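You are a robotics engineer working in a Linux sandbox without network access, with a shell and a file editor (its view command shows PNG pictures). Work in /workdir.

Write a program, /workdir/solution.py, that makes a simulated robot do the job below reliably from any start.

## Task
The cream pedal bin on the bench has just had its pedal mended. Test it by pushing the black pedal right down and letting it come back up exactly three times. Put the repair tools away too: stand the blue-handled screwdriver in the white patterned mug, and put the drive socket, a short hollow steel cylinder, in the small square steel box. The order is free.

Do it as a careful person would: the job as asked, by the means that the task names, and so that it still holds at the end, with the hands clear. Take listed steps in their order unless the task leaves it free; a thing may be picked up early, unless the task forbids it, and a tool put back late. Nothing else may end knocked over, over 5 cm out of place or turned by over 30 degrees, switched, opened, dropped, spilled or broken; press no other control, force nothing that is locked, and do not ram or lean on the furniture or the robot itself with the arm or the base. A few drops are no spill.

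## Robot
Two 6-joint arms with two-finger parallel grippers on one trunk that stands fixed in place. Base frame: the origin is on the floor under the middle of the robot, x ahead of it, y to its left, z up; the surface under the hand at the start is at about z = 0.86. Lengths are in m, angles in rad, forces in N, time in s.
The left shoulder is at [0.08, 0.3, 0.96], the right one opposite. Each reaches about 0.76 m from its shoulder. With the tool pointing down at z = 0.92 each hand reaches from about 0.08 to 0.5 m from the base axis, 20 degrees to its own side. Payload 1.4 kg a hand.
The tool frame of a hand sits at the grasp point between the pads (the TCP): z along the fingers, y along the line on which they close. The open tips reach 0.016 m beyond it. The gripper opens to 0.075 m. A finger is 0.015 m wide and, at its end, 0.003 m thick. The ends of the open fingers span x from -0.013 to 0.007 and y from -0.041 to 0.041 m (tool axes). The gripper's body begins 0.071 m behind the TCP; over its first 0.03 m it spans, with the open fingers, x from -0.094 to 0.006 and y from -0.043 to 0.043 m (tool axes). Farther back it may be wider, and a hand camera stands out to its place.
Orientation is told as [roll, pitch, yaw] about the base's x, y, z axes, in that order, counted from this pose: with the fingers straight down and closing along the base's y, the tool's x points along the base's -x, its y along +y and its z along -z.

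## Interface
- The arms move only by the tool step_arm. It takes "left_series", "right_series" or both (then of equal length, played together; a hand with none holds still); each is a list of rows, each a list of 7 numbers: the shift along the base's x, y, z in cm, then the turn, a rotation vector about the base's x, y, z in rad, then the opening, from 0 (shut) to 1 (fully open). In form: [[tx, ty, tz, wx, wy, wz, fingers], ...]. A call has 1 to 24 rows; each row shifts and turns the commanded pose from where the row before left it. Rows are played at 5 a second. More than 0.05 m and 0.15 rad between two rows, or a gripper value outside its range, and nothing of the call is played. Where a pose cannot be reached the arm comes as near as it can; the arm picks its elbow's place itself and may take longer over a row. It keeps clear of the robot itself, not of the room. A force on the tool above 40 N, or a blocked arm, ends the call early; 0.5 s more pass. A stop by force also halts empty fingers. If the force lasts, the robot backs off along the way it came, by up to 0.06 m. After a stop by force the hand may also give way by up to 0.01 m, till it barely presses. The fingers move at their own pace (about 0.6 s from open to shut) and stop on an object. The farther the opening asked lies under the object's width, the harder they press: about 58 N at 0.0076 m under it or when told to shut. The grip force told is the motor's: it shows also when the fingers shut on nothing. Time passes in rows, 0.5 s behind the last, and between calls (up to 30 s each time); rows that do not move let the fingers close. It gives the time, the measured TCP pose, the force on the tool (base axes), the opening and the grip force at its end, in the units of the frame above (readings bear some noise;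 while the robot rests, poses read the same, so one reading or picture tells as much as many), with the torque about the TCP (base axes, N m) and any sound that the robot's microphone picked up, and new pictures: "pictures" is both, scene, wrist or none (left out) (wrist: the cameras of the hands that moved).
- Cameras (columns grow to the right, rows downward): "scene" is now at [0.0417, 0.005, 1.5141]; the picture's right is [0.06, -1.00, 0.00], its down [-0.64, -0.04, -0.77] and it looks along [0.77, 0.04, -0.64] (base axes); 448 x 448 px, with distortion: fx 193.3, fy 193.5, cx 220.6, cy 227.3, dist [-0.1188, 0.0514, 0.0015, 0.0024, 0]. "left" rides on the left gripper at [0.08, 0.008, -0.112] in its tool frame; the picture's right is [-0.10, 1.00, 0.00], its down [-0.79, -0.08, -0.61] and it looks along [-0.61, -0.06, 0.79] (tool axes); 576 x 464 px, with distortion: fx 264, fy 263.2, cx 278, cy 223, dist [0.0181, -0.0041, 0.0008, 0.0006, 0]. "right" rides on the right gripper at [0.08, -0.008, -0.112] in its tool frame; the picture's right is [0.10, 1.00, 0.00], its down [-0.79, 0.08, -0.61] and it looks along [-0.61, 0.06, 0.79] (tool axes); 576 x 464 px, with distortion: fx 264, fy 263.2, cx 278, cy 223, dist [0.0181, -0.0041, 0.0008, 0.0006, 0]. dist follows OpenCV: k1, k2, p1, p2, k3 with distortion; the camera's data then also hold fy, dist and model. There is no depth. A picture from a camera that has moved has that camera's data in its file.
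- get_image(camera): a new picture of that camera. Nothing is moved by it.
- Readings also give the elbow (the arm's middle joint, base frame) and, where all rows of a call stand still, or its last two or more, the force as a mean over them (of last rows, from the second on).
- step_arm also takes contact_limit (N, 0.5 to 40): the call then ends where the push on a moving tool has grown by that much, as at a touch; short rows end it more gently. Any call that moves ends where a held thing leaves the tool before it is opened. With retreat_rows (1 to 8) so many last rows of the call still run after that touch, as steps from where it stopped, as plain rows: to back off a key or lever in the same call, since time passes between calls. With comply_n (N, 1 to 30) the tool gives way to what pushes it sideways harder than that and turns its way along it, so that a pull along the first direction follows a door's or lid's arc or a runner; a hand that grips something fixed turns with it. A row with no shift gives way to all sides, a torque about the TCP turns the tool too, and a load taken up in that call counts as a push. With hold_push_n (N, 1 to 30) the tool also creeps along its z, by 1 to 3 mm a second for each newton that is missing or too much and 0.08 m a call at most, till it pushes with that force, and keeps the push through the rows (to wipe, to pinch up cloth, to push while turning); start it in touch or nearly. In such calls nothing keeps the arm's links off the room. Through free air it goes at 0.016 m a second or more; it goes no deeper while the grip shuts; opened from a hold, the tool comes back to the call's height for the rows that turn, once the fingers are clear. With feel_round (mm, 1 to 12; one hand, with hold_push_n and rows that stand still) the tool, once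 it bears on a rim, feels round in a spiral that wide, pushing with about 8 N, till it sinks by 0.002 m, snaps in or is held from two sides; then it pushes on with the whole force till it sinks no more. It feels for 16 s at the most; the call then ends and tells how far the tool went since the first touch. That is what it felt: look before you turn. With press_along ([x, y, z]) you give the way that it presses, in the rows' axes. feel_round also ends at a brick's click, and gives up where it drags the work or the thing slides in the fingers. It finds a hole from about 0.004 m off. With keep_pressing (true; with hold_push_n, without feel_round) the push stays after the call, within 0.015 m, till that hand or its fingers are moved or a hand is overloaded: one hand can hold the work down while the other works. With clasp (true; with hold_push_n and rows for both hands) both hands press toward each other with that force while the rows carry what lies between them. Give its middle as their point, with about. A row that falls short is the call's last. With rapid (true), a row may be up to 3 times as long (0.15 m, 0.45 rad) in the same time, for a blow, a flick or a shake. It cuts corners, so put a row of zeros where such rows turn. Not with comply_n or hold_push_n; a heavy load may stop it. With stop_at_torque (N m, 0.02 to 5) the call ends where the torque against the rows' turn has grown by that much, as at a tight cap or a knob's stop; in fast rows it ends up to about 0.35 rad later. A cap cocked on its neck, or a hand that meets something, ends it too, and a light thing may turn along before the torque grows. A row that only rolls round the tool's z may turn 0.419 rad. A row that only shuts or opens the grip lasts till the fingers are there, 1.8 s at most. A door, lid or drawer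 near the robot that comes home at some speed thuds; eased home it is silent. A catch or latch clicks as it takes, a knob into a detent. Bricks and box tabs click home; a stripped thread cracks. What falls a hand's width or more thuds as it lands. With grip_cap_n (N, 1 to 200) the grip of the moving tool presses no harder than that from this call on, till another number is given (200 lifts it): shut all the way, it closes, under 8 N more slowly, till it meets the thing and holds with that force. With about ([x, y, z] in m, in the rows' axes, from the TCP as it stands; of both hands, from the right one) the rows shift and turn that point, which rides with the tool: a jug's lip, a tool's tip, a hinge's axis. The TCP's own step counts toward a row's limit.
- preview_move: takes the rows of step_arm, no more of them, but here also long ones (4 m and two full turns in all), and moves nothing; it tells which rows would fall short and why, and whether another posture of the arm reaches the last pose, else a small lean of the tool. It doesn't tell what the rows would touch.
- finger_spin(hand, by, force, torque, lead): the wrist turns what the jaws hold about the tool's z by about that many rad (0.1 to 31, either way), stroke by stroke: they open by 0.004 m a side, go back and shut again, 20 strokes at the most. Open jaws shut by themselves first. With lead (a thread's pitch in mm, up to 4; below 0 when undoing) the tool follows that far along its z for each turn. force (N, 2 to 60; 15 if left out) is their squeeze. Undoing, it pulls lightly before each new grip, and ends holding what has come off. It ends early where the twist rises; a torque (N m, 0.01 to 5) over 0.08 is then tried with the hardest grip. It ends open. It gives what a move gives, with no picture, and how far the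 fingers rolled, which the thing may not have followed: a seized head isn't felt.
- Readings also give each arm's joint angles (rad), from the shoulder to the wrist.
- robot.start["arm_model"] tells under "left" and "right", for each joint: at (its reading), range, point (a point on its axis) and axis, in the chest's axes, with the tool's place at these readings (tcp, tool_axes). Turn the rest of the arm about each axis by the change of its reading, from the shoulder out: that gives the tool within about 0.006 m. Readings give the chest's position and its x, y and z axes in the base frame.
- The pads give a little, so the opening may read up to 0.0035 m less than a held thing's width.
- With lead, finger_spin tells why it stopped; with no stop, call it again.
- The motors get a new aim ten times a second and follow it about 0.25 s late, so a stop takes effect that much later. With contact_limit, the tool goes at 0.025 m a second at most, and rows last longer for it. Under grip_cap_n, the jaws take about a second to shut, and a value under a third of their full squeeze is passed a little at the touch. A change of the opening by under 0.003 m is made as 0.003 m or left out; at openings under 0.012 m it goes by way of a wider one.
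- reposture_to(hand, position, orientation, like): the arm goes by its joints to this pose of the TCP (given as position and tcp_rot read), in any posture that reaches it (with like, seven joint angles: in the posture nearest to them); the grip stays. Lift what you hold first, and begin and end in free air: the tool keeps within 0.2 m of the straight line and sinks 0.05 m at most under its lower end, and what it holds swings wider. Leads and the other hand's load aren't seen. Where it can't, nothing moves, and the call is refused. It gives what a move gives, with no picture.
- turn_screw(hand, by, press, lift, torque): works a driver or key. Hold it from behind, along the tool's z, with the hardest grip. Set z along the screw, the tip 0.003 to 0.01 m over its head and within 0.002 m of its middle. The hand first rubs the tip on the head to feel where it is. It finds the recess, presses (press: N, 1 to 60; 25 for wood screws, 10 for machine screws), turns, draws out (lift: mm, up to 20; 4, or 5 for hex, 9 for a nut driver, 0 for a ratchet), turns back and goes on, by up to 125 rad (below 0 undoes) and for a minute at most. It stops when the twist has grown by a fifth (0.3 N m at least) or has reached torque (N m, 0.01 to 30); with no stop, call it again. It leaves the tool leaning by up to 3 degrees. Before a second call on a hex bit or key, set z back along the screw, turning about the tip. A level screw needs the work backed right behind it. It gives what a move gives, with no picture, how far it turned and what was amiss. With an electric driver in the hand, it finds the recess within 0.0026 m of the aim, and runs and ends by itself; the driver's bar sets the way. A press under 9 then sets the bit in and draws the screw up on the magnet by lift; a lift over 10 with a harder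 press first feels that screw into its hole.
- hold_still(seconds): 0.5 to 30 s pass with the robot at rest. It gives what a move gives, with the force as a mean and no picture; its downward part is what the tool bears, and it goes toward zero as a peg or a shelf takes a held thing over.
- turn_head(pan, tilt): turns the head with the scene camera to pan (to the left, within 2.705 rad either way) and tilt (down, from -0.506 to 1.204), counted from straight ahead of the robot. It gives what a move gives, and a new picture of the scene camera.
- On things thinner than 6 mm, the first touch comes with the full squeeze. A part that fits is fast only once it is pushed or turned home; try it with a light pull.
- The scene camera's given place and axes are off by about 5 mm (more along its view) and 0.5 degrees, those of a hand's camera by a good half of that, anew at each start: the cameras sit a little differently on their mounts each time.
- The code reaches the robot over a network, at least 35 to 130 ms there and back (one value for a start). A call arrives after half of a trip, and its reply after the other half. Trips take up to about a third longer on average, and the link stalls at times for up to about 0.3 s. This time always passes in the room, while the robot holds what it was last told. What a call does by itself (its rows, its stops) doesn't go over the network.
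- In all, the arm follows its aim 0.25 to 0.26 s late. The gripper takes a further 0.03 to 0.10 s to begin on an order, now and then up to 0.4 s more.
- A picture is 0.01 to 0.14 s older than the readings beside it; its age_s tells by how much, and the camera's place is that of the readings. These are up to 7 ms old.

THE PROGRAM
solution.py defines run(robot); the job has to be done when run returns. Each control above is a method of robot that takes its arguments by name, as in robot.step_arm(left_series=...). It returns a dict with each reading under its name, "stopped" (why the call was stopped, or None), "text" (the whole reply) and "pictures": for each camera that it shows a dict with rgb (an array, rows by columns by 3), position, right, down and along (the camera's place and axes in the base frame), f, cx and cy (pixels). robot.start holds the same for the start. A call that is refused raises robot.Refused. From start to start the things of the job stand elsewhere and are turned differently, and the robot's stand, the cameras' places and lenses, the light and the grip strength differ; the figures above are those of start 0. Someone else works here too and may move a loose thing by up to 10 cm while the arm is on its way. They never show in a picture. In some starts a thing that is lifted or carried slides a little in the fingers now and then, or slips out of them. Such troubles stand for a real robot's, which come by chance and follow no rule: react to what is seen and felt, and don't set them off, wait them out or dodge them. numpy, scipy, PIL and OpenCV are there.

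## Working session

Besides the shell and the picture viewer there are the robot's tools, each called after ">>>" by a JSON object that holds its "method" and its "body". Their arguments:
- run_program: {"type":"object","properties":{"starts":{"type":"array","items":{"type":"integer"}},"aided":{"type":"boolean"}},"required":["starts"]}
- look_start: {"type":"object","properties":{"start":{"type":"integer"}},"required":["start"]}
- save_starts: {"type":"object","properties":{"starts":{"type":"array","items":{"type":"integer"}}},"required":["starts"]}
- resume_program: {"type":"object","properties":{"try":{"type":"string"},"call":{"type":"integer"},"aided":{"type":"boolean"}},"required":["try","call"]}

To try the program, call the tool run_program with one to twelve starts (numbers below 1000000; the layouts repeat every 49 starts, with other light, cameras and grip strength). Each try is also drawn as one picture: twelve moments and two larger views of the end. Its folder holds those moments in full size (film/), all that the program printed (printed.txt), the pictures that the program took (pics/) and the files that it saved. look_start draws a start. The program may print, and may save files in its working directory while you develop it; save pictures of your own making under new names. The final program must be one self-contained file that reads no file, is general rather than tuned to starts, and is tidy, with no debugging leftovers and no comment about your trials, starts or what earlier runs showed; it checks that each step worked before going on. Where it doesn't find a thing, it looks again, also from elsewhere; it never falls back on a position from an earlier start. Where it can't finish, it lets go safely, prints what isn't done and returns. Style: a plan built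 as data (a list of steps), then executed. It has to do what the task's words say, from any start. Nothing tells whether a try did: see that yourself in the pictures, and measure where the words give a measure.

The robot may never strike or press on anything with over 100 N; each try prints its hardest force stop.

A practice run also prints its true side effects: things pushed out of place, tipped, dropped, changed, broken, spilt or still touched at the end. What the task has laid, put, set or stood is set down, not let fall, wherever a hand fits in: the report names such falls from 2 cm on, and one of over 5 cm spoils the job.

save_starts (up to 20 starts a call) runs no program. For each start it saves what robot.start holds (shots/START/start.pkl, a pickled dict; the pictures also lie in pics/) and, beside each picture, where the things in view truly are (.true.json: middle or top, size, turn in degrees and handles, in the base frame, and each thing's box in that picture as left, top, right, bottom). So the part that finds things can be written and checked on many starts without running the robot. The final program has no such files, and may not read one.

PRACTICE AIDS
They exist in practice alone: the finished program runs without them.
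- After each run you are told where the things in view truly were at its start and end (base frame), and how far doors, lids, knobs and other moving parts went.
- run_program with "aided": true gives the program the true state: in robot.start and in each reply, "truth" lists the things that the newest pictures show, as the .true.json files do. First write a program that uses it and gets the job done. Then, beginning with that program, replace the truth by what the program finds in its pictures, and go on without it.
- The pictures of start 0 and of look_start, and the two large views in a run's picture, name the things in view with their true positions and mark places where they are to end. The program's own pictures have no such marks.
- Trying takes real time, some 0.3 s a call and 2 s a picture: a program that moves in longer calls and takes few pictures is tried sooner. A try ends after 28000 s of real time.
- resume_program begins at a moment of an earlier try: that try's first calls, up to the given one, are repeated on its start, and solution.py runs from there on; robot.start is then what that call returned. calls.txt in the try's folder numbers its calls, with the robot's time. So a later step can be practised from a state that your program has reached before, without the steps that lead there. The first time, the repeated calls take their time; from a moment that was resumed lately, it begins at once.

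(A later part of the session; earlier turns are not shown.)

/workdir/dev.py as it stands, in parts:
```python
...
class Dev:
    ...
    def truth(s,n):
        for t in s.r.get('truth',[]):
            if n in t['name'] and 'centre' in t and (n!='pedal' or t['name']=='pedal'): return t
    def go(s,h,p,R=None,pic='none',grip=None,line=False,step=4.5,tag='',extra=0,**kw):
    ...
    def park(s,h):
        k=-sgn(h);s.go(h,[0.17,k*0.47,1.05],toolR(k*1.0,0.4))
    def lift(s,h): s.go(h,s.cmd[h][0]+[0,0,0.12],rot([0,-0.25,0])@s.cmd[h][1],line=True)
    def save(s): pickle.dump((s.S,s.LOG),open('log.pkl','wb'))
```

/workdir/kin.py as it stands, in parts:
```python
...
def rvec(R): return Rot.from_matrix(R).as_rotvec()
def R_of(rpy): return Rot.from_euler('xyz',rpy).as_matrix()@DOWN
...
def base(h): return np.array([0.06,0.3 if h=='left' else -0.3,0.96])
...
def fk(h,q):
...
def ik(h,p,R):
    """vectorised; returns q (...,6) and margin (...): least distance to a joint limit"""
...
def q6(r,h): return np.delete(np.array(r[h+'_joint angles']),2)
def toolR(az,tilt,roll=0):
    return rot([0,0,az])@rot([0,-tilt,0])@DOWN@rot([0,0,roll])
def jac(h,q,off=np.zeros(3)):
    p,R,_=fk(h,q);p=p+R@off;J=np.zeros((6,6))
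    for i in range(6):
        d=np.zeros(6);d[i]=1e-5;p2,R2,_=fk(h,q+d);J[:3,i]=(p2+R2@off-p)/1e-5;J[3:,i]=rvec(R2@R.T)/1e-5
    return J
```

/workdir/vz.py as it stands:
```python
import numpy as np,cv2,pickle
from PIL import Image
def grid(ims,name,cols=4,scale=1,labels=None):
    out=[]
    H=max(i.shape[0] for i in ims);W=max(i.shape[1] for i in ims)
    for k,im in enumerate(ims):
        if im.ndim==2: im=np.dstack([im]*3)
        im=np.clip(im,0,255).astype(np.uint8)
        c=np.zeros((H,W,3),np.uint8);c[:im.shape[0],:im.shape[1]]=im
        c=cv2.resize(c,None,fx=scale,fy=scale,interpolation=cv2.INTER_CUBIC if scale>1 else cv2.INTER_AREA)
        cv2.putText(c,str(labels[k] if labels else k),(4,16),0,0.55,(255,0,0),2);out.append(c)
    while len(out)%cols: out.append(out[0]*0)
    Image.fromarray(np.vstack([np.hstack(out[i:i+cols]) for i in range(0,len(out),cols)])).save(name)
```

```bash
cd /workdir; head -6 runs/009_start0/printed.txt | cut -c1-200; python3 - <<'E'
from vz import *
S,LOG=pickle.load(open('runs/009_start0/log.pkl','rb'))
for i,(h,p,R,r) in enumerate(LOG[:14]):
    t=r['text'].split('head pan')[-1].split('\n')[1:]
    print(i,r['t'],t,[k for k in r if k not in S and 'allow' not in k])
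E
cat runs/009_start0/calls.txt | head -20
```

```text
0  left 3 t 1.2 p [0.3976 0.3004 1.001 ] dp [-0.1  0.  -5.3] dR [0.002 0.013 0.001] F [-4.0, 1.7, -4.2] op 0.0749 0.0  
1  left 9 t 3.8 p [0.1729 0.4703 1.0528] dp [2.9 0.3 2.8] dR [ 0.01  -0.007 -0.009] F [0.5, -0.6, -0.9] op 0.0749 0.1  
2  right 3 t 5.1 p [ 0.3989 -0.3034  0.9984] dp [ 0.1 -0.2 -6.7] dR [0.    0.014 0.   ] F [1.5, -1.4, -2.0] op 0.0749 0.0  
3  right 7 t 7.1 p [ 0.5168 -0.0513  1.0238] dp [-3.2 -1.3  3.8] dR [-0.005  0.005 -0.008] F [-8.0, -4.0, -3.6] op 0.0 45.0  
4  right 4 t 8.5 p [0.6045 0.045  0.958 ] dp [3.4 0.6 4.8] dR [ 0.003 -0.015  0.003] F [-13.2, -9.0, -3.2] op 0.0 44.8  
5  right 1 t 9.6 p [0.6047 0.0451 0.9356] dp [3.6 0.7 7.4] dR [-0.003 -0.004  0.004] F [5.8, 3.2, 1.6] op 0.0 0.0 stopped in row 1 (right hand): the force on the tool passed its limit at 40 N (the rea
0 1.2 [] []
1 3.8 [] []
2 5.1 [] []
3 7.1 [] []
4 8.5 [] []
5 9.6 ['stops so far: 1, the hardest at 40 N', 'stopped in row 1 (right hand): the force on the tool passed its limit at 40 N (the readings are from after the stop); the commanded pose is now the measured one'] ['stops so far', 'stopped in row 1 (right hand)']
6 11.1 ['stops so far: 1, the hardest at 40 N'] ['stops so far']
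7 12.4 ['stops so far: 1, the hardest at 40 N'] ['stops so far']
8 14.0 ['stops so far: 2, the hardest at 40 N', 'stopped in row 2 (right hand): the arm was blocked (hand on something outside); the commanded pose is now the measured one'] ['stops so far', 'stopped in row 2 (right hand)']
9 17.4 ['heard: thud, thud', 'stops so far: 3, the hardest at 40 N', 'stopped in row 11 (right hand): the arm was blocked (hand on something outside); the commanded pose is now the measured one'] ['left_mean force', 'right_mean force', 'heard', 'stops so far', 'stopped in row 11 (right hand)']
10 20.7 ['stops so far: 4, the hardest at 40 N', 'stopped in row 11 (right hand): the arm was blocked (hand on something outside); the commanded pose is now the measured one'] ['left_mean force', 'right_mean force', 'stops so far', 'stopped in row 11 (right hand)']
11 24.1 ['stops so far: 5, the hardest at 40 N', 'stopped in row 11 (right hand): the arm was blocked (hand on something outside); the commanded pose is now the measured one'] ['left_mean force', 'right_mean force', 'stops so far', 'stopped in row 11 (right hand)']
12 26.9 ['heard: thud', 'stops so far: 6, the hardest at 40 N', 'stopped in row 8 (right hand): the arm was blocked (hand on something outside); the commanded pose is now the measured one'] ['heard', 'stops so far', 'stopped in row 8 (right hand)']
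13 27.8 ['stops so far: 6, the hardest at 40 N'] ['stops so far']
1 1.2 s step_arm
2 3.8 s step_arm
3 5.1 s step_arm
4 7.1 s step_arm
5 8.5 s step_arm
6 9.6 s step_arm
7 11.1 s step_arm
8 12.4 s step_arm
9 14.0 s step_arm
10 17.4 s step_arm
11 20.7 s step_arm
12 24.1 s step_arm
13 26.9 s step_arm
14 27.8 s step_arm
15 30.0 s hold_still
16 30.2 s get_image
17 32.3 s hold_still
18 32.4 s get_image
19 34.6 s hold_still
20 34.7 s get_image
```

View /workdir/runs/008_start0/film.png

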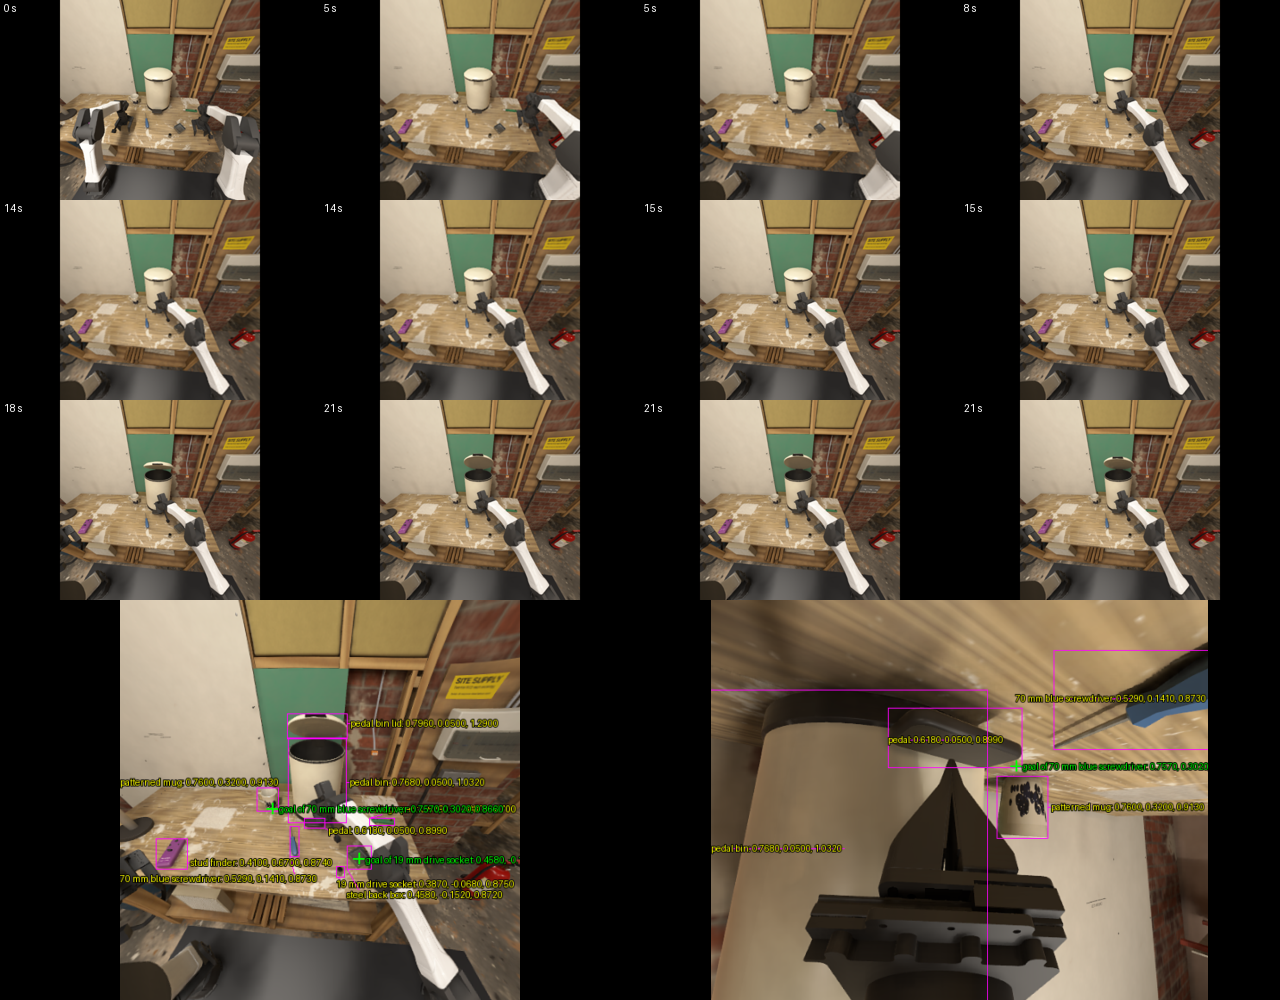

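```bash
cd /workdir; cat >> dev.py <<'E'
    def play(s,h,poses,pic='none',tag='',**kw):
        P=[s.cmd[h]]+list(poses)
        rows=[list((b[0]-a[0])*100)+list(rvec(b[1]@a[1].T))+[s.grip[h]] for a,b in zip(P,P[1:])]
        r=s.robot.step_arm(**{h+'_series':rows},pictures=pic,**kw);s.r=r;p,R=P[-1];s.cmd[h]=P[-1]
        print(len(s.LOG),tag,h,len(rows),'t',r['t'],'p',np.array(r[h+'_position']),'dp',((np.array(r[h+'_position'])-p)*1e3).round(1),'dR',rvec(R_of(r[h+'_tcp_rot'])@R.T).round(3),'F',r[h+'_force'],(r['stopped'] or '')[:60],r.get('heard',''))
        s.LOG.append((h,p,R,r))
        if r['stopped']: s.cmd[h]=s.pose(h)
        return r
E
cat > solution.py <<'E'
import sys
sys.path.insert(0,'/workdir')
from dev import *
K=np.array([90,90,90,20,20,20.])
def run(robot):
    D=Dev(robot);h='right'
    ped=np.array([t for t in robot.start['truth'] if t['name']=='pedal'][0]['centre'])
    D.lift('left');D.park('left');D.lift(h)
    az=np.arctan2(ped[1]+0.3,ped[0]-0.06)
    R=toolR(az,0.85);tip=ped+[-0.008,0,0.005];p=tip-0.014*R[:,2]
    D.go(h,p+[-0.06,-0.04,0.1],R,grip=0)
    D.go(h,p+[0,0,0.04],R)
    D.go(h,p+[0,0,0.0],R,line=True,step=0.5)
    def st(): print('   pedal',[(D.truth(n) or {}).get(k) for n,k in (('pedal','now'),('lid','now'),('pedal bin','centre'))])
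    z0=D.pose(h)[0][2]
    def pose(F,dz):
        q=ik(h,[p[0],p[1],z0-dz],R)[0]
        return fk(h,q+jac(h,q,np.array([0,0,0.015]))[:3].T@[0,0,-F]/K)[:2]
    for Fp,Fe in ((20,14),(25,12),(30,10)):
        seq=[(F,0.025*min(1,max(0,(F-12)/8))) for F in np.linspace(0,Fp,12)[1:]]+[(Fp,0.025)]*5+[(F,0.025) for F in np.linspace(Fp,Fe,7)[1:]]
        r=D.play(h,[pose(*a) for a in seq],pic='both',tag=f'{Fp} {Fe}');st()
        if r['stopped']: Fe=0
        for F in np.linspace(Fe,0,5)[1:]:
            D.play(h,[pose(F+1,0.025*F/max(Fe,1)),pose(F,0.025*F/max(Fe,1))],pic='scene',tag=f'{F}');st()
        D.go(h,p+[0,0,0.035],R,line=True,step=0.7,pic='scene');st()
        D.go(h,p+[0,0,0.0],R,line=True,step=0.5)
    D.go(h,p+[0,0,0.04],R)
    D.save()
E
```

```text
(no output)
```

>>> {"method": "run_program", "body": {"starts": [0,34], "aided": true}}

```text
start 0: the program ran to its end; ended at 47 s after 28 calls; force stops 0; side effects: none; picture: runs/010_start0/film.png
truly, at the start (base frame, m): pedal middle [0.618, 0.05, 0.899], turned to -0.0 degrees (shut 0.0, open 6.0); 70 mm blue screwdriver middle [0.529, 0.141, 0.873], turned 16.0 degrees; site mug top [0.757, 0.302, 0.866], turned 80.0 degrees; 19 mm drive socket middle [0.387, -0.068, 0.875], turned 139.0 degrees; steel back box top [0.458, -0.152, 0.863], turned 125.0 degrees; steel back box middle [0.458, -0.152, 0.872], turned 125.0 degrees; voltage pen middle [0.679, -0.288, 0.87], turned 85.0 degrees; patterned mug middle [0.76, 0.32, 0.913], turned 80.0 degrees
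truly, at the end (base frame, m): pedal middle [0.62, 0.051, 0.899], turned to -0.0 degrees (shut 0.0, open 6.0); 70 mm blue screwdriver middle [0.529, 0.141, 0.873], turned 16.0 degrees; site mug top [0.757, 0.302, 0.866], turned 80.0 degrees; 19 mm drive socket middle [0.387, -0.068, 0.875], turned 139.0 degrees; steel back box top [0.458, -0.152, 0.863], turned 125.0 degrees; pedal bin middle [0.77, 0.051, 1.032], turned -90.0 degrees; steel back box middle [0.458, -0.152, 0.872], turned 125.0 degrees; patterned mug middle [0.76, 0.32, 0.913], turned 80.0 degrees; voltage pen middle [0.679, -0.288, 0.87], turned 85.0 degrees; pedal bin lid middle [0.769, 0.051, 1.223], turned to -0.0 degrees (shut 0.0, open 94.0); stud finder middle [0.41, 0.67, 0.874], turned -80.0 degrees
truly, parts that move: pedal turns from 0 (shut) to 6 (open) degrees: -0 at the start, -0 to 5.8 on the way, -0 at the end; pedal bin lid turns from 0 (shut) to 94 (open) degrees: -0 at the start, -0 to 27.5 on the way, -0 at the end
 dR [-0.     0.004  0.002] F [4.3, 2.9, 7.7] op 0.0 44.7  
13 25 12 right 22 t 27.8 p [0.5995 0.0439 0.907 ] dp [33.1 21.5 81.6] dR [ 0.122 -0.187 -0.   ] F [-13.7, -7.7, -0.4] stopped in row 13 (right hand): the arm was blocked (hand on click
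   pedal [5.8, None, [0.768, 0.05, 1.032]]
14 0.0 right 2 t 28.9 p [0.5984 0.0443 0.9278] dp [-2.7 -0.1 -6.7] dR [-0.01   0.02   0.002] F [1.6, 0.7, 3.7]  
   pedal [1.5, 15.6, [0.768, 0.05, 1.032]]
15 0.0 right 2 t 29.9 p [0.5998 0.0445 0.9338] dp [-1.3  0.1 -0.7] dR [-0.002  0.01   0.002] F [-9.2, -6.3, -1.5]  thud
   pedal [0.0, -0.0, [0.768, 0.05, 1.032]]
16 0.0 right 2 t 31.1 p [0.5999 0.0448 0.9339] dp [-1.2  0.4 -0.6] dR [-0.002  0.009  0.003] F [-5.3, -4.2, 1.0]  
   pedal [0.0, -0.0, [0.768, 0.05, 1.032]]
17 0.0 right 2 t 32.1 p [0.5997 0.045  0.9338] dp [-1.4  0.6 -0.7] dR [-0.001  0.008  0.003] F [-4.0, -2.5, 1.9]  
   pedal [0.0, -0.0, [0.768, 0.05, 1.032]]
18  right 2 t 33.2 p [0.5965 0.0425 0.936 ] dp [ -4.6  -1.9 -12.2] dR [-0.018  0.032  0.   ] F [-8.8, -6.5, -2.6] op 0.0 44.4  
   pedal [-0.0, -0.0, [0.768, 0.05, 1.032]]
19  right 8 t 35.4 p [0.6104 0.0511 0.9334] dp [ 9.3  6.7 20.2] dR [ 0.034 -0.048  0.001] F [3.8, 1.9, 5.6] op 0.0 44.3  
20 30 10 right 22 t 38.2 p [0.6205 0.0614 0.9249] dp [47.5 34.9 86.3] dR [ 0.183 -0.268  0.012] F [-17.9, -10.1, 1.7] stopped in row 11 (right hand): the arm was blocked (hand on 
   pedal [2.2, 27.5, [0.769, 0.051, 1.032]]
21 0.0 right 2 t 39.3 p [0.6027 0.0467 0.9342] dp [ 1.6  2.3 -0.3] dR [-0.004  0.01   0.002] F [-3.9, -2.0, -0.4]  thud
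   pedal [0.0, -0.0, [0.77, 0.051, 1.032]]
22 0.0 right 2 t 40.3 p [0.6022 0.0463 0.934 ] dp [ 1.1  1.9 -0.5] dR [-0.006  0.015 -0.   ] F [-4.0, -2.4, 1.1]  
   pedal [0.0, -0.0, [0.77, 0.051, 1.032]]
23 0.0 right 2 t 41.5 p [0.6001 0.0464 0.9337] dp [-1.   2.  -0.8] dR [-0.01   0.021  0.001] F [-14.0, -9.5, -2.0]  
   pedal [0.0, -0.0, [0.77, 0.051, 1.032]]
24 0.0 right 2 t 42.6 p [0.6005 0.0452 0.9341] dp [-0.6  0.8 -0.4] dR [-0.01   0.021  0.001] F [-6.0, -3.5, -0.2]  
   pedal [0.0, -0.0, [0.77, 0.051, 1.032]]
25  right 2 t 43.6 p [0.5949 0.0414 0.9357] dp [ -6.2  -3.  -12.5] dR [-0.029  0.051  0.001] F [-6.2, -3.3, -0.5] op 0.0 44.9  
   pedal [-0.0, -0.0, [0.77, 0.051, 1.032]]
26  right 8 t 45.9 p [0.6008 0.0456 0.9329] dp [-0.3  1.2 19.7] dR [0.001 0.003 0.002] F [4.8, 3.2, 7.8] op 0.0 43.9  
27  right 1 t 46.7 p [0.5913 0.0404 0.936 ] dp [ -9.8  -4.  -17.2] dR [-0.035  0.058  0.001] F [-12.2, -8.3, -2.5] op 0.0 44.2

start 34: the program crashed; ended at 16 s after 8 calls; force stops 0; side effects: bin pedal is still touched; picture: runs/010_start34/film.png
truly, at the start (base frame, m): pedal middle [0.527, -0.05, 0.899], turned to -0.0 degrees (shut 0.0, open 6.0); 70 mm blue screwdriver middle [0.457, 0.072, 0.873], turned -90.0 degrees; 19 mm drive socket middle [0.425, -0.127, 0.875], turned 61.0 degrees; steel back box top [0.487, -0.249, 0.863], turned 92.0 degrees; steel back box middle [0.487, -0.249, 0.872], turned 92.0 degrees; patterned mug middle [0.591, 0.323, 0.913], turned 66.0 degrees; voltage pen middle [0.588, -0.388, 0.87], turned 85.0 degrees; stud finder middle [0.51, 0.57, 0.874], turned -80.0 degrees; pedal bin middle [0.677, -0.05, 1.032], turned -90.0 degrees
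truly, at the end (base frame, m): pedal middle [0.527, -0.05, 0.899], turned to 0.0 degrees (shut 0.0, open 6.0); 70 mm blue screwdriver middle [0.457, 0.072, 0.873], turned -90.0 degrees; site mug top [0.584, 0.306, 0.866], turned 66.0 degrees; pedal bin middle [0.677, -0.05, 1.032], turned -90.0 degrees; steel back box middle [0.487, -0.249, 0.872], turned 92.0 degrees; pedal bin lid middle [0.676, -0.05, 1.223], turned to -0.0 degrees (shut 0.0, open 94.0); voltage pen middle [0.588, -0.388, 0.87], turned 85.0 degrees; patterned mug middle [0.591, 0.323, 0.913], turned 66.0 degrees; stud finder middle [0.51, 0.57, 0.874], turned -80.0 degrees
truly, parts that move: pedal turns from 0 (shut) to 6 (open) degrees: -0 at the start, -0 to -0 on the way, 0 at the end; pedal bin lid turns from 0 (shut) to 94 (open) degrees: -0 at the start, -0 to -0 on the way, -0 at the end
0  left 3 t 1.2 p [0.3969 0.3009 1.0002] dp [-1.   0.3 -6. ] dR [-0.002  0.014  0.001] F [0.2, 0.2, -2.6] op 0.0749 0.1  
1  left 9 t 3.6 p [0.1725 0.4731 1.0508] dp [2.5 3.1 0.8] dR [ 0.009 -0.003 -0.008] F [3.7, 0.8, 3.3] op 0.0749 0.1  
2  right 3 t 4.9 p [ 0.3979 -0.3008  1.    ] dp [ 0.5 -0.8 -5.2] dR [-0.001  0.016 -0.   ] F [4.5, 0.2, 1.0] op 0.0749 0.0  
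3  right 6 t 6.7 p [ 0.4527 -0.0954  1.0102] dp [ 3.  -0.4 -3. ] dR [-0.004  0.011 -0.003] F [3.5, 0.6, 1.4] op 0.0 38.7  
4  right 3 t 7.9 p [ 0.5062 -0.0571  0.9528] dp [-3.5 -2.1 -0.4] dR [-0.004  0.008  0.007] F [-6.8, -4.9, -2.0] op 0.0 38.7  
5  right 9 t 10.3 p [ 0.5103 -0.055   0.9203] dp [ 0.6 -0.   7.1] dR [ 0.004 -0.008  0.007] F [0.8, 0.5, 2.7] op 0.0 38.5  
6 20 14 right 22 t 15.8 p [ 0.5319 -0.043   0.9177] dp [67.9 36.9 94.1] dR [ 0.19  -0.34  -0.001] F [-0.4, -0.4, 3.0] stopped in row 22 (right hand): the arm was blocked (hand on thud
   pedal [0.0, -0.0, [0.677, -0.05, 1.032]]
Traceback (most recent call last):
  File "solution.py", line 24, in run
    D.play(h,[pose(F+1,0.025*F/max(Fe,1)),pose(F,0.025*F/max(Fe,1))],pic='scene',tag=f'{F}');st()
    ~~~~~~^^^^^^^^^^^^^^^^^^^^^^^^^^^^^^^^^^^^^^^^^^^^^^^^^^^^^^^^^^^^^^^^^^^^^^^^^^^^^^^^^^
  File "/workdir/dev.py", line 49, in play
    r=s.robot.step_arm(**{h+'_series':rows},pictures=pic,**kw);s.r=r;p,R=P[-1];s.cmd[h]=P[-1]
Refused: row 1 steps farther than a row can; nothing moved
```

```bash
cd /workdir; sed -n '6,22p' runs/010_start0/printed.txt | cut -c1-220
```

```text
5  right 9 t 11.2 p [0.6137 0.0509 0.9345] dp [12.6  6.5 21.3] dR [ 0.041 -0.064 -0.002] F [8.0, 5.8, 3.1] op 0.0 44.6  
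6 20 14 right 22 t 16.7 p [0.6197 0.057  0.931 ] dp [ 60.1  39.  118.5] dR [ 0.216 -0.338  0.001] F [1.1, -0.4, 3.1] stopped in row 22 (right hand): the arm was blocked (hand on 
   pedal [0.9, 9.6, [0.768, 0.05, 1.032]]
7 0.0 right 2 t 18.0 p [0.5959 0.0405 0.9338] dp [-5.2 -3.9 -0.7] dR [-0.015  0.028  0.001] F [-10.7, -6.9, -0.3]  thud
   pedal [0.0, -0.0, [0.768, 0.05, 1.032]]
8 0.0 right 2 t 19.1 p [0.5957 0.0418 0.9344] dp [-5.4 -2.6 -0.1] dR [-0.016  0.029  0.003] F [4.3, 2.2, 2.7]  
   pedal [0.0, -0.0, [0.768, 0.05, 1.032]]
9 0.0 right 2 t 20.2 p [0.5959 0.0415 0.9338] dp [-5.2 -2.9 -0.7] dR [-0.015  0.029  0.003] F [-7.3, -5.2, -0.1]  
   pedal [0.0, -0.0, [0.768, 0.05, 1.032]]
10 0.0 right 2 t 21.2 p [0.5962 0.0419 0.9341] dp [-4.9 -2.5 -0.4] dR [-0.015  0.027  0.001] F [5.4, 3.9, 4.8]  
   pedal [0.0, -0.0, [0.768, 0.05, 1.032]]
11  right 2 t 22.3 p [0.5928 0.0398 0.9395] dp [-8.3 -4.6 -8.7] dR [-0.026  0.045  0.001] F [-8.2, -5.8, -2.1] op 0.0 44.2  
   pedal [-0.0, -0.0, [0.768, 0.05, 1.032]]
12  right 8 t 24.5 p [0.5974 0.0429 0.933 ] dp [-3.7 -1.5 19.8] dR [-0.     0.004  0.002] F [4.3, 2.9, 7.7] op 0.0 44.7  
13 25 12 right 22 t 27.8 p [0.5995 0.0439 0.907 ] dp [33.1 21.5 81.6] dR [ 0.122 -0.187 -0.   ] F [-13.7, -7.7, -0.4] stopped in row 13 (right hand): the arm was blocked (hand on click
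   pedal [5.8, None, [0.768, 0.05, 1.032]]
14 0.0 right 2 t 28.9 p [0.5984 0.0443 0.9278] dp [-2.7 -0.1 -6.7] dR [-0.01   0.02   0.002] F [1.6, 0.7, 3.7]  
```

```bash
cd /workdir; cat > solution.py <<'E'
import sys
sys.path.insert(0,'/workdir')
from dev import *
K=np.array([90,90,90,20,20,20.])
def run(robot):
    D=Dev(robot);h='left'
    D.lift('left')
    for rad,tilt,fx in ((0.62,0.8,0),(0.62,0.8,0.5),(0.42,0.8,0),(0.62,0.8,-0.3)):
        az=0.3;u=np.array([np.cos(az),np.sin(az),0]);R=toolR(az,tilt);p=base(h)+rad*u;p[2]=0.885
        def pose(F):
            q=ik(h,p0,R)[0];d=jac(h,q,np.array([0,0,0.015]))[:3].T@(F*(fx*u-[0,0,1]))/K
            return fk(h,q+d)[:2],d
        for mode in ('end','mid'):
            D.go(h,p+[0,0,0.04],R,grip=0)
            D.go(h,p,R,line=True,step=0.7)
            D.go(h,D.cmd[h][0]+[0,0,-0.012],R,line=True,step=0.7)
            p0=D.pose(h)[0]
            r=D.play(h,[pose(F)[0] for F in np.linspace(3,14,6)])
            if mode=='end':
                for F in np.arange(15.5,36,1.5):
                    r=D.play(h,[pose(F)[0]],tag=str(F));print('     dq',q6(r,h)-ik(h,*pose(F)[0])[0],pose(F)[1])
                    if r['stopped']: break
            else:
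                Fs=np.linspace(15,38,24);r=D.play(h,[pose(F)[0] for F in Fs])
                k=int(r['stopped'].split()[3])-1 if r['stopped'] else 23
                (pc,Rc),d=pose(Fs[k]);print('MID',Fs[k],d,np.linalg.norm(pc-p0),np.linalg.norm(rvec(Rc@R.T)))
            D.go(h,p+[0,0,0.04],R)
    D.save()
E
```

```text
(no output)
```

>>> {"method": "run_program", "body": {"starts": [0], "aided": true}}

```text
start 0: the program crashed; ended at 80 s after 60 calls; force stops 2, the hardest at 40 N; side effects: none; picture: runs/011_start0/film.png
truly, at the start (base frame, m): pedal middle [0.618, 0.05, 0.899], turned to -0.0 degrees (shut 0.0, open 6.0); 70 mm blue screwdriver middle [0.529, 0.141, 0.873], turned 16.0 degrees; site mug top [0.757, 0.302, 0.866], turned 80.0 degrees; 19 mm drive socket middle [0.387, -0.068, 0.875], turned 139.0 degrees; steel back box top [0.458, -0.152, 0.863], turned 125.0 degrees; steel back box middle [0.458, -0.152, 0.872], turned 125.0 degrees; voltage pen middle [0.679, -0.288, 0.87], turned 85.0 degrees; patterned mug middle [0.76, 0.32, 0.913], turned 80.0 degrees
truly, at the end (base frame, m): pedal middle [0.618, 0.05, 0.899], turned to -0.0 degrees (shut 0.0, open 6.0); 70 mm blue screwdriver middle [0.529, 0.141, 0.873], turned 16.0 degrees; site mug top [0.757, 0.302, 0.866], turned 80.0 degrees; 19 mm drive socket middle [0.387, -0.068, 0.875], turned 139.0 degrees; steel back box top [0.458, -0.152, 0.863], turned 125.0 degrees; steel back box middle [0.458, -0.152, 0.872], turned 125.0 degrees; patterned mug middle [0.76, 0.32, 0.913], turned 80.0 degrees; voltage pen middle [0.679, -0.288, 0.87], turned 85.0 degrees; stud finder middle [0.41, 0.67, 0.874], turned -80.0 degrees; pedal bin middle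 [0.768, 0.05, 1.032], turned -90.0 degrees
truly, parts that move: pedal turns from 0 (shut) to 6 (open) degrees: -0 at the start, -0 to -0 on the way, -0 at the end
 5.6] stopped in row 1 (left hand): the force on the tool passed i 
     dq [-0.0043 -0.1241 -0.0999 -0.2471 -0.0014 -0.0015] [ 0.      0.1253  0.1107  0.2097  0.0001 -0.    ]
48  left 1 t 62.0 p [0.4473 0.4218 0.9034] dp [-13.9  -2.3 -21.6] dR [-0.019  0.067  0.003] F [-0.5, -1.2, -4.4] op 0.0 0.1  
49  left 1 t 62.8 p [0.4475 0.4214 0.9034] dp [-13.7  -2.7 -21.6] dR [-0.019  0.068  0.002] F [-0.4, -0.1, -2.3] op 0.0 0.0  
50  left 6 t 64.6 p [0.4523 0.4218 0.8815] dp [-8.9 -2.3 -3.5] dR [-0.011  0.044  0.   ] F [-2.6, -0.6, 8.0] op 0.0 0.1  
51  left 2 t 65.6 p [0.4522 0.4226 0.8806] dp [-9.  -1.5  7.6] dR [-0.007  0.033  0.003] F [-7.4, -2.2, 14.8] op 0.0 0.0  
52  left 6 t 67.5 p [0.449  0.4231 0.8782] dp [44.6 15.4 51. ] dR [ 0.069 -0.206  0.005] F [-5.8, -1.9, 18.8]  
53  left 24 t 71.6 p [0.4544 0.4247 0.8814] dp [147.3  47.5 115.5] dR [ 0.195 -0.607  0.004] F [-1.0, -0.3, 4.1] stopped in row 18 (left hand): the force on the tool passed  
MID 32.0 [ 0.      0.1428  0.1285  0.244   0.0004 -0.    ] 0.1622999587648797 0.5152942706467161
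54  left 1 t 72.5 p [0.4484 0.4212 0.9021] dp [-12.8  -2.9 -22.9] dR [-0.021  0.076  0.002] F [-3.2, 0.0, -3.5] op 0.0 0.1  
55  left 6 t 74.3 p [0.6419 0.4809 0.9148] dp [-10.4  -2.3 -10.2] dR [-0.012  0.046  0.004] F [-13.2, -4.2, -2.0] op 0.0 0.1  
56  left 6 t 76.2 p [0.6428 0.4818 0.8831] dp [-9.5 -1.4 -1.9] dR [-0.011  0.044  0.005] F [-2.4, -1.2, 3.7] op 0.0 0.0  
57  left 2 t 77.2 p [0.6428 0.4815 0.8825] dp [-9.5 -1.7  9.5] dR [-0.008  0.034  0.004] F [2.2, 0.2, 7.5] op 0.0 0.1  
58  left 6 t 79.5 p [0.6454 0.4828 0.8858] dp [ 66.4  21.1 100. ] dR [ 0.101 -0.314  0.004] F [0.9, -0.2, 1.7] stopped in row 6 (left hand): the arm was blocked (hand on s 
Traceback (most recent call last):
  File "solution.py", line 21, in run
    r=D.play(h,[pose(F)[0]],tag=str(F));print('     dq',q6(r,h)-ik(h,*pose(F)[0])[0],pose(F)[1])
  File "/workdir/dev.py", line 49, in play
    r=s.robot.step_arm(**{h+'_series':rows},pictures=pic,**kw);s.r=r;p,R=P[-1];s.cmd[h]=P[-1]
Refused: row 1 steps farther than a row can; nothing moved
```

```bash
cd /workdir; d=$(ls -d runs/*_start0 | tail -1); grep -B2 -A1 -E "stopped|MID" $d/printed.txt | cut -c1-200 | grep -v "op 0.0"
```

```text
7 18.5 left 1 t 10.9 p [0.6527 0.4814 0.877 ] dp [ 67.2  19.5 108.2] dR [ 0.103 -0.323 -0.002] F [0.3, 0.6, 17.3]  
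     dq [ 0.0016 -0.1168 -0.0779 -0.1434  0.0023 -0.0009] [ 0.      0.1258  0.0826  0.141  -0.0001 -0.    ]
8 20.0 left 1 t 12.3 p [0.6573 0.4832 0.8857] dp [ 78.4  23.3 125. ] dR [ 0.118 -0.38  -0.002] F [-1.0, -0.5, 0.2] stopped in row 1 (left hand): the arm was blocked (hand on s 
     dq [ 0.0016 -0.138  -0.0836 -0.1769  0.0013 -0.0009] [ 0.      0.136   0.0893  0.1525 -0.0001 -0.    ]
--
13  left 6 t 18.6 p [0.6463 0.4806 0.8783] dp [47.8 15.1 83.7] dR [ 0.074 -0.237  0.   ] F [-0.1, -0.5, 14.5]  
14  left 24 t 22.2 p [0.648  0.4809 0.8826] dp [162.5  50.2 199.7] dR [ 0.213 -0.683 -0.   ] F [-11.4, -2.9, 1.4] stopped in row 15 (left hand): the arm was blocked (hand on  
MID 29.0 [ 0.      0.1953  0.1292  0.2211 -0.0002 -0.    ] 0.2051003404289258 0.545518873240234
--
26 24.5 left 1 t 34.4 p [0.6465 0.4818 0.8747] dp [ 51.5  17.  112.3] dR [ 0.075 -0.237  0.001] F [-12.6, -4.1, 25.4]  
     dq [-0.0013 -0.1188 -0.1278 -0.0029  0.0012 -0.001 ] [-0.0001  0.153   0.0745  0.0585 -0.     -0.    ]
27 26.0 left 1 t 35.6 p [0.6492 0.4817 0.8829] dp [ 58.3  18.1 127.3] dR [ 0.087 -0.272  0.   ] F [-1.5, -1.0, 1.8] stopped in row 1 (left hand): the arm was blocked (hand on s 
     dq [ 0.0007 -0.1402 -0.1304 -0.0145  0.0022 -0.001 ] [-0.0001  0.1623  0.0791  0.0621 -0.     -0.    ]
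--
32  left 6 t 42.0 p [0.6505 0.4836 0.8789] dp [26.1  8.7 68. ] dR [ 0.046 -0.147  0.002] F [-7.7, -2.2, 15.2]  
33  left 24 t 45.9 p [0.6517 0.4834 0.8827] dp [ 92.8  28.9 180. ] dR [ 0.13 -0.42  0.  ] F [-5.5, -2.6, 3.0] stopped in row 17 (left hand): the arm was blocked (hand on  
MID 31.0 [ 0.      0.195   0.0953  0.074   0.     -0.    ] 0.16806586031272486 0.3643557923780318
--
46 26.0 left 1 t 60.0 p [0.453  0.4241 0.8686] dp [87.8 29.5 79. ] dR [ 0.119 -0.374  0.002] F [-13.2, -4.6, 34.3]  
     dq [-0.0043 -0.1053 -0.0839 -0.2047  0.0026 -0.0025] [ 0.      0.1184  0.1046  0.1982  0.0001 -0.    ]
47 27.5 left 1 t 61.1 p [0.4635 0.4267 0.8817] dp [104.5  34.   96. ] dR [ 0.14  -0.45   0.002] F [-0.4, -0.7, 5.6] stopped in row 1 (left hand): the force on the tool passed i 
     dq [-0.0043 -0.1241 -0.0999 -0.2471 -0.0014 -0.0015] [ 0.      0.1253  0.1107  0.2097  0.0001 -0.    ]
--
52  left 6 t 67.5 p [0.449  0.4231 0.8782] dp [44.6 15.4 51. ] dR [ 0.069 -0.206  0.005] F [-5.8, -1.9, 18.8]  
53  left 24 t 71.6 p [0.4544 0.4247 0.8814] dp [147.3  47.5 115.5] dR [ 0.195 -0.607  0.004] F [-1.0, -0.3, 4.1] stopped in row 18 (left hand): the force on the tool passed  
MID 32.0 [ 0.      0.1428  0.1285  0.244   0.0004 -0.    ] 0.1622999587648797 0.5152942706467161
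--
58  left 6 t 79.5 p [0.6454 0.4828 0.8858] dp [ 66.4  21.1 100. ] dR [ 0.101 -0.314  0.004] F [0.9, -0.2, 1.7] stopped in row 6 (left hand): the arm was blocked (hand on s 
Traceback (most recent call last):
```

```bash
cd /workdir; cat > solution.py <<'E'
import sys
sys.path.insert(0,'/workdir')
from dev import *
import io,contextlib
K=np.array([90,90,90,20,20,20.])
def run(robot):
    D=Dev(robot);h='right'
    ped=np.array([t for t in robot.start['truth'] if t['name']=='pedal'][0]['centre'])
    if ped[1]>0: h='left'
    az=np.arctan2(ped[1]-base(h)[1],ped[0]-0.06)
    R=toolR(az,0.9);tip=ped+[-0.012,0,0.005];p=tip-0.014*R[:,2]
    with contextlib.redirect_stdout(io.StringIO()):
        D.lift(h)
        D.go(h,p+[-0.03,0,0.06],R,grip=0)
        D.go(h,p+[0,0,0.035],R,line=True)
        D.go(h,p+[0,0,0.015],R,line=True,step=0.6)
    def pose(F):
        q=ik(h,[p[0],p[1],D.pose(h)[0][2]],R)[0]
        return fk(h,q+jac(h,q,np.array([0,0,0.015]))[:3].T@[0,0,-F]/K)[:2]
    for F in [2,4,6,9,11,13,15,17,19,21,23,25,27]:
        with contextlib.redirect_stdout(io.StringIO()): r=D.play(h,[pose(F-1),pose(F)],pic='wrist' if F==6 else 'none')
        a=D.truth('pedal')['now']
        print(f"F{F} z{r[h+'_position'][2]} Fz{r[h+'_force'][2]} a{a} {r.get('heard','')}",end='|')
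        if r['stopped'] or a>5.5: break
    print(r['stopped'])
    D.save()
E
```

```text
(no output)
```

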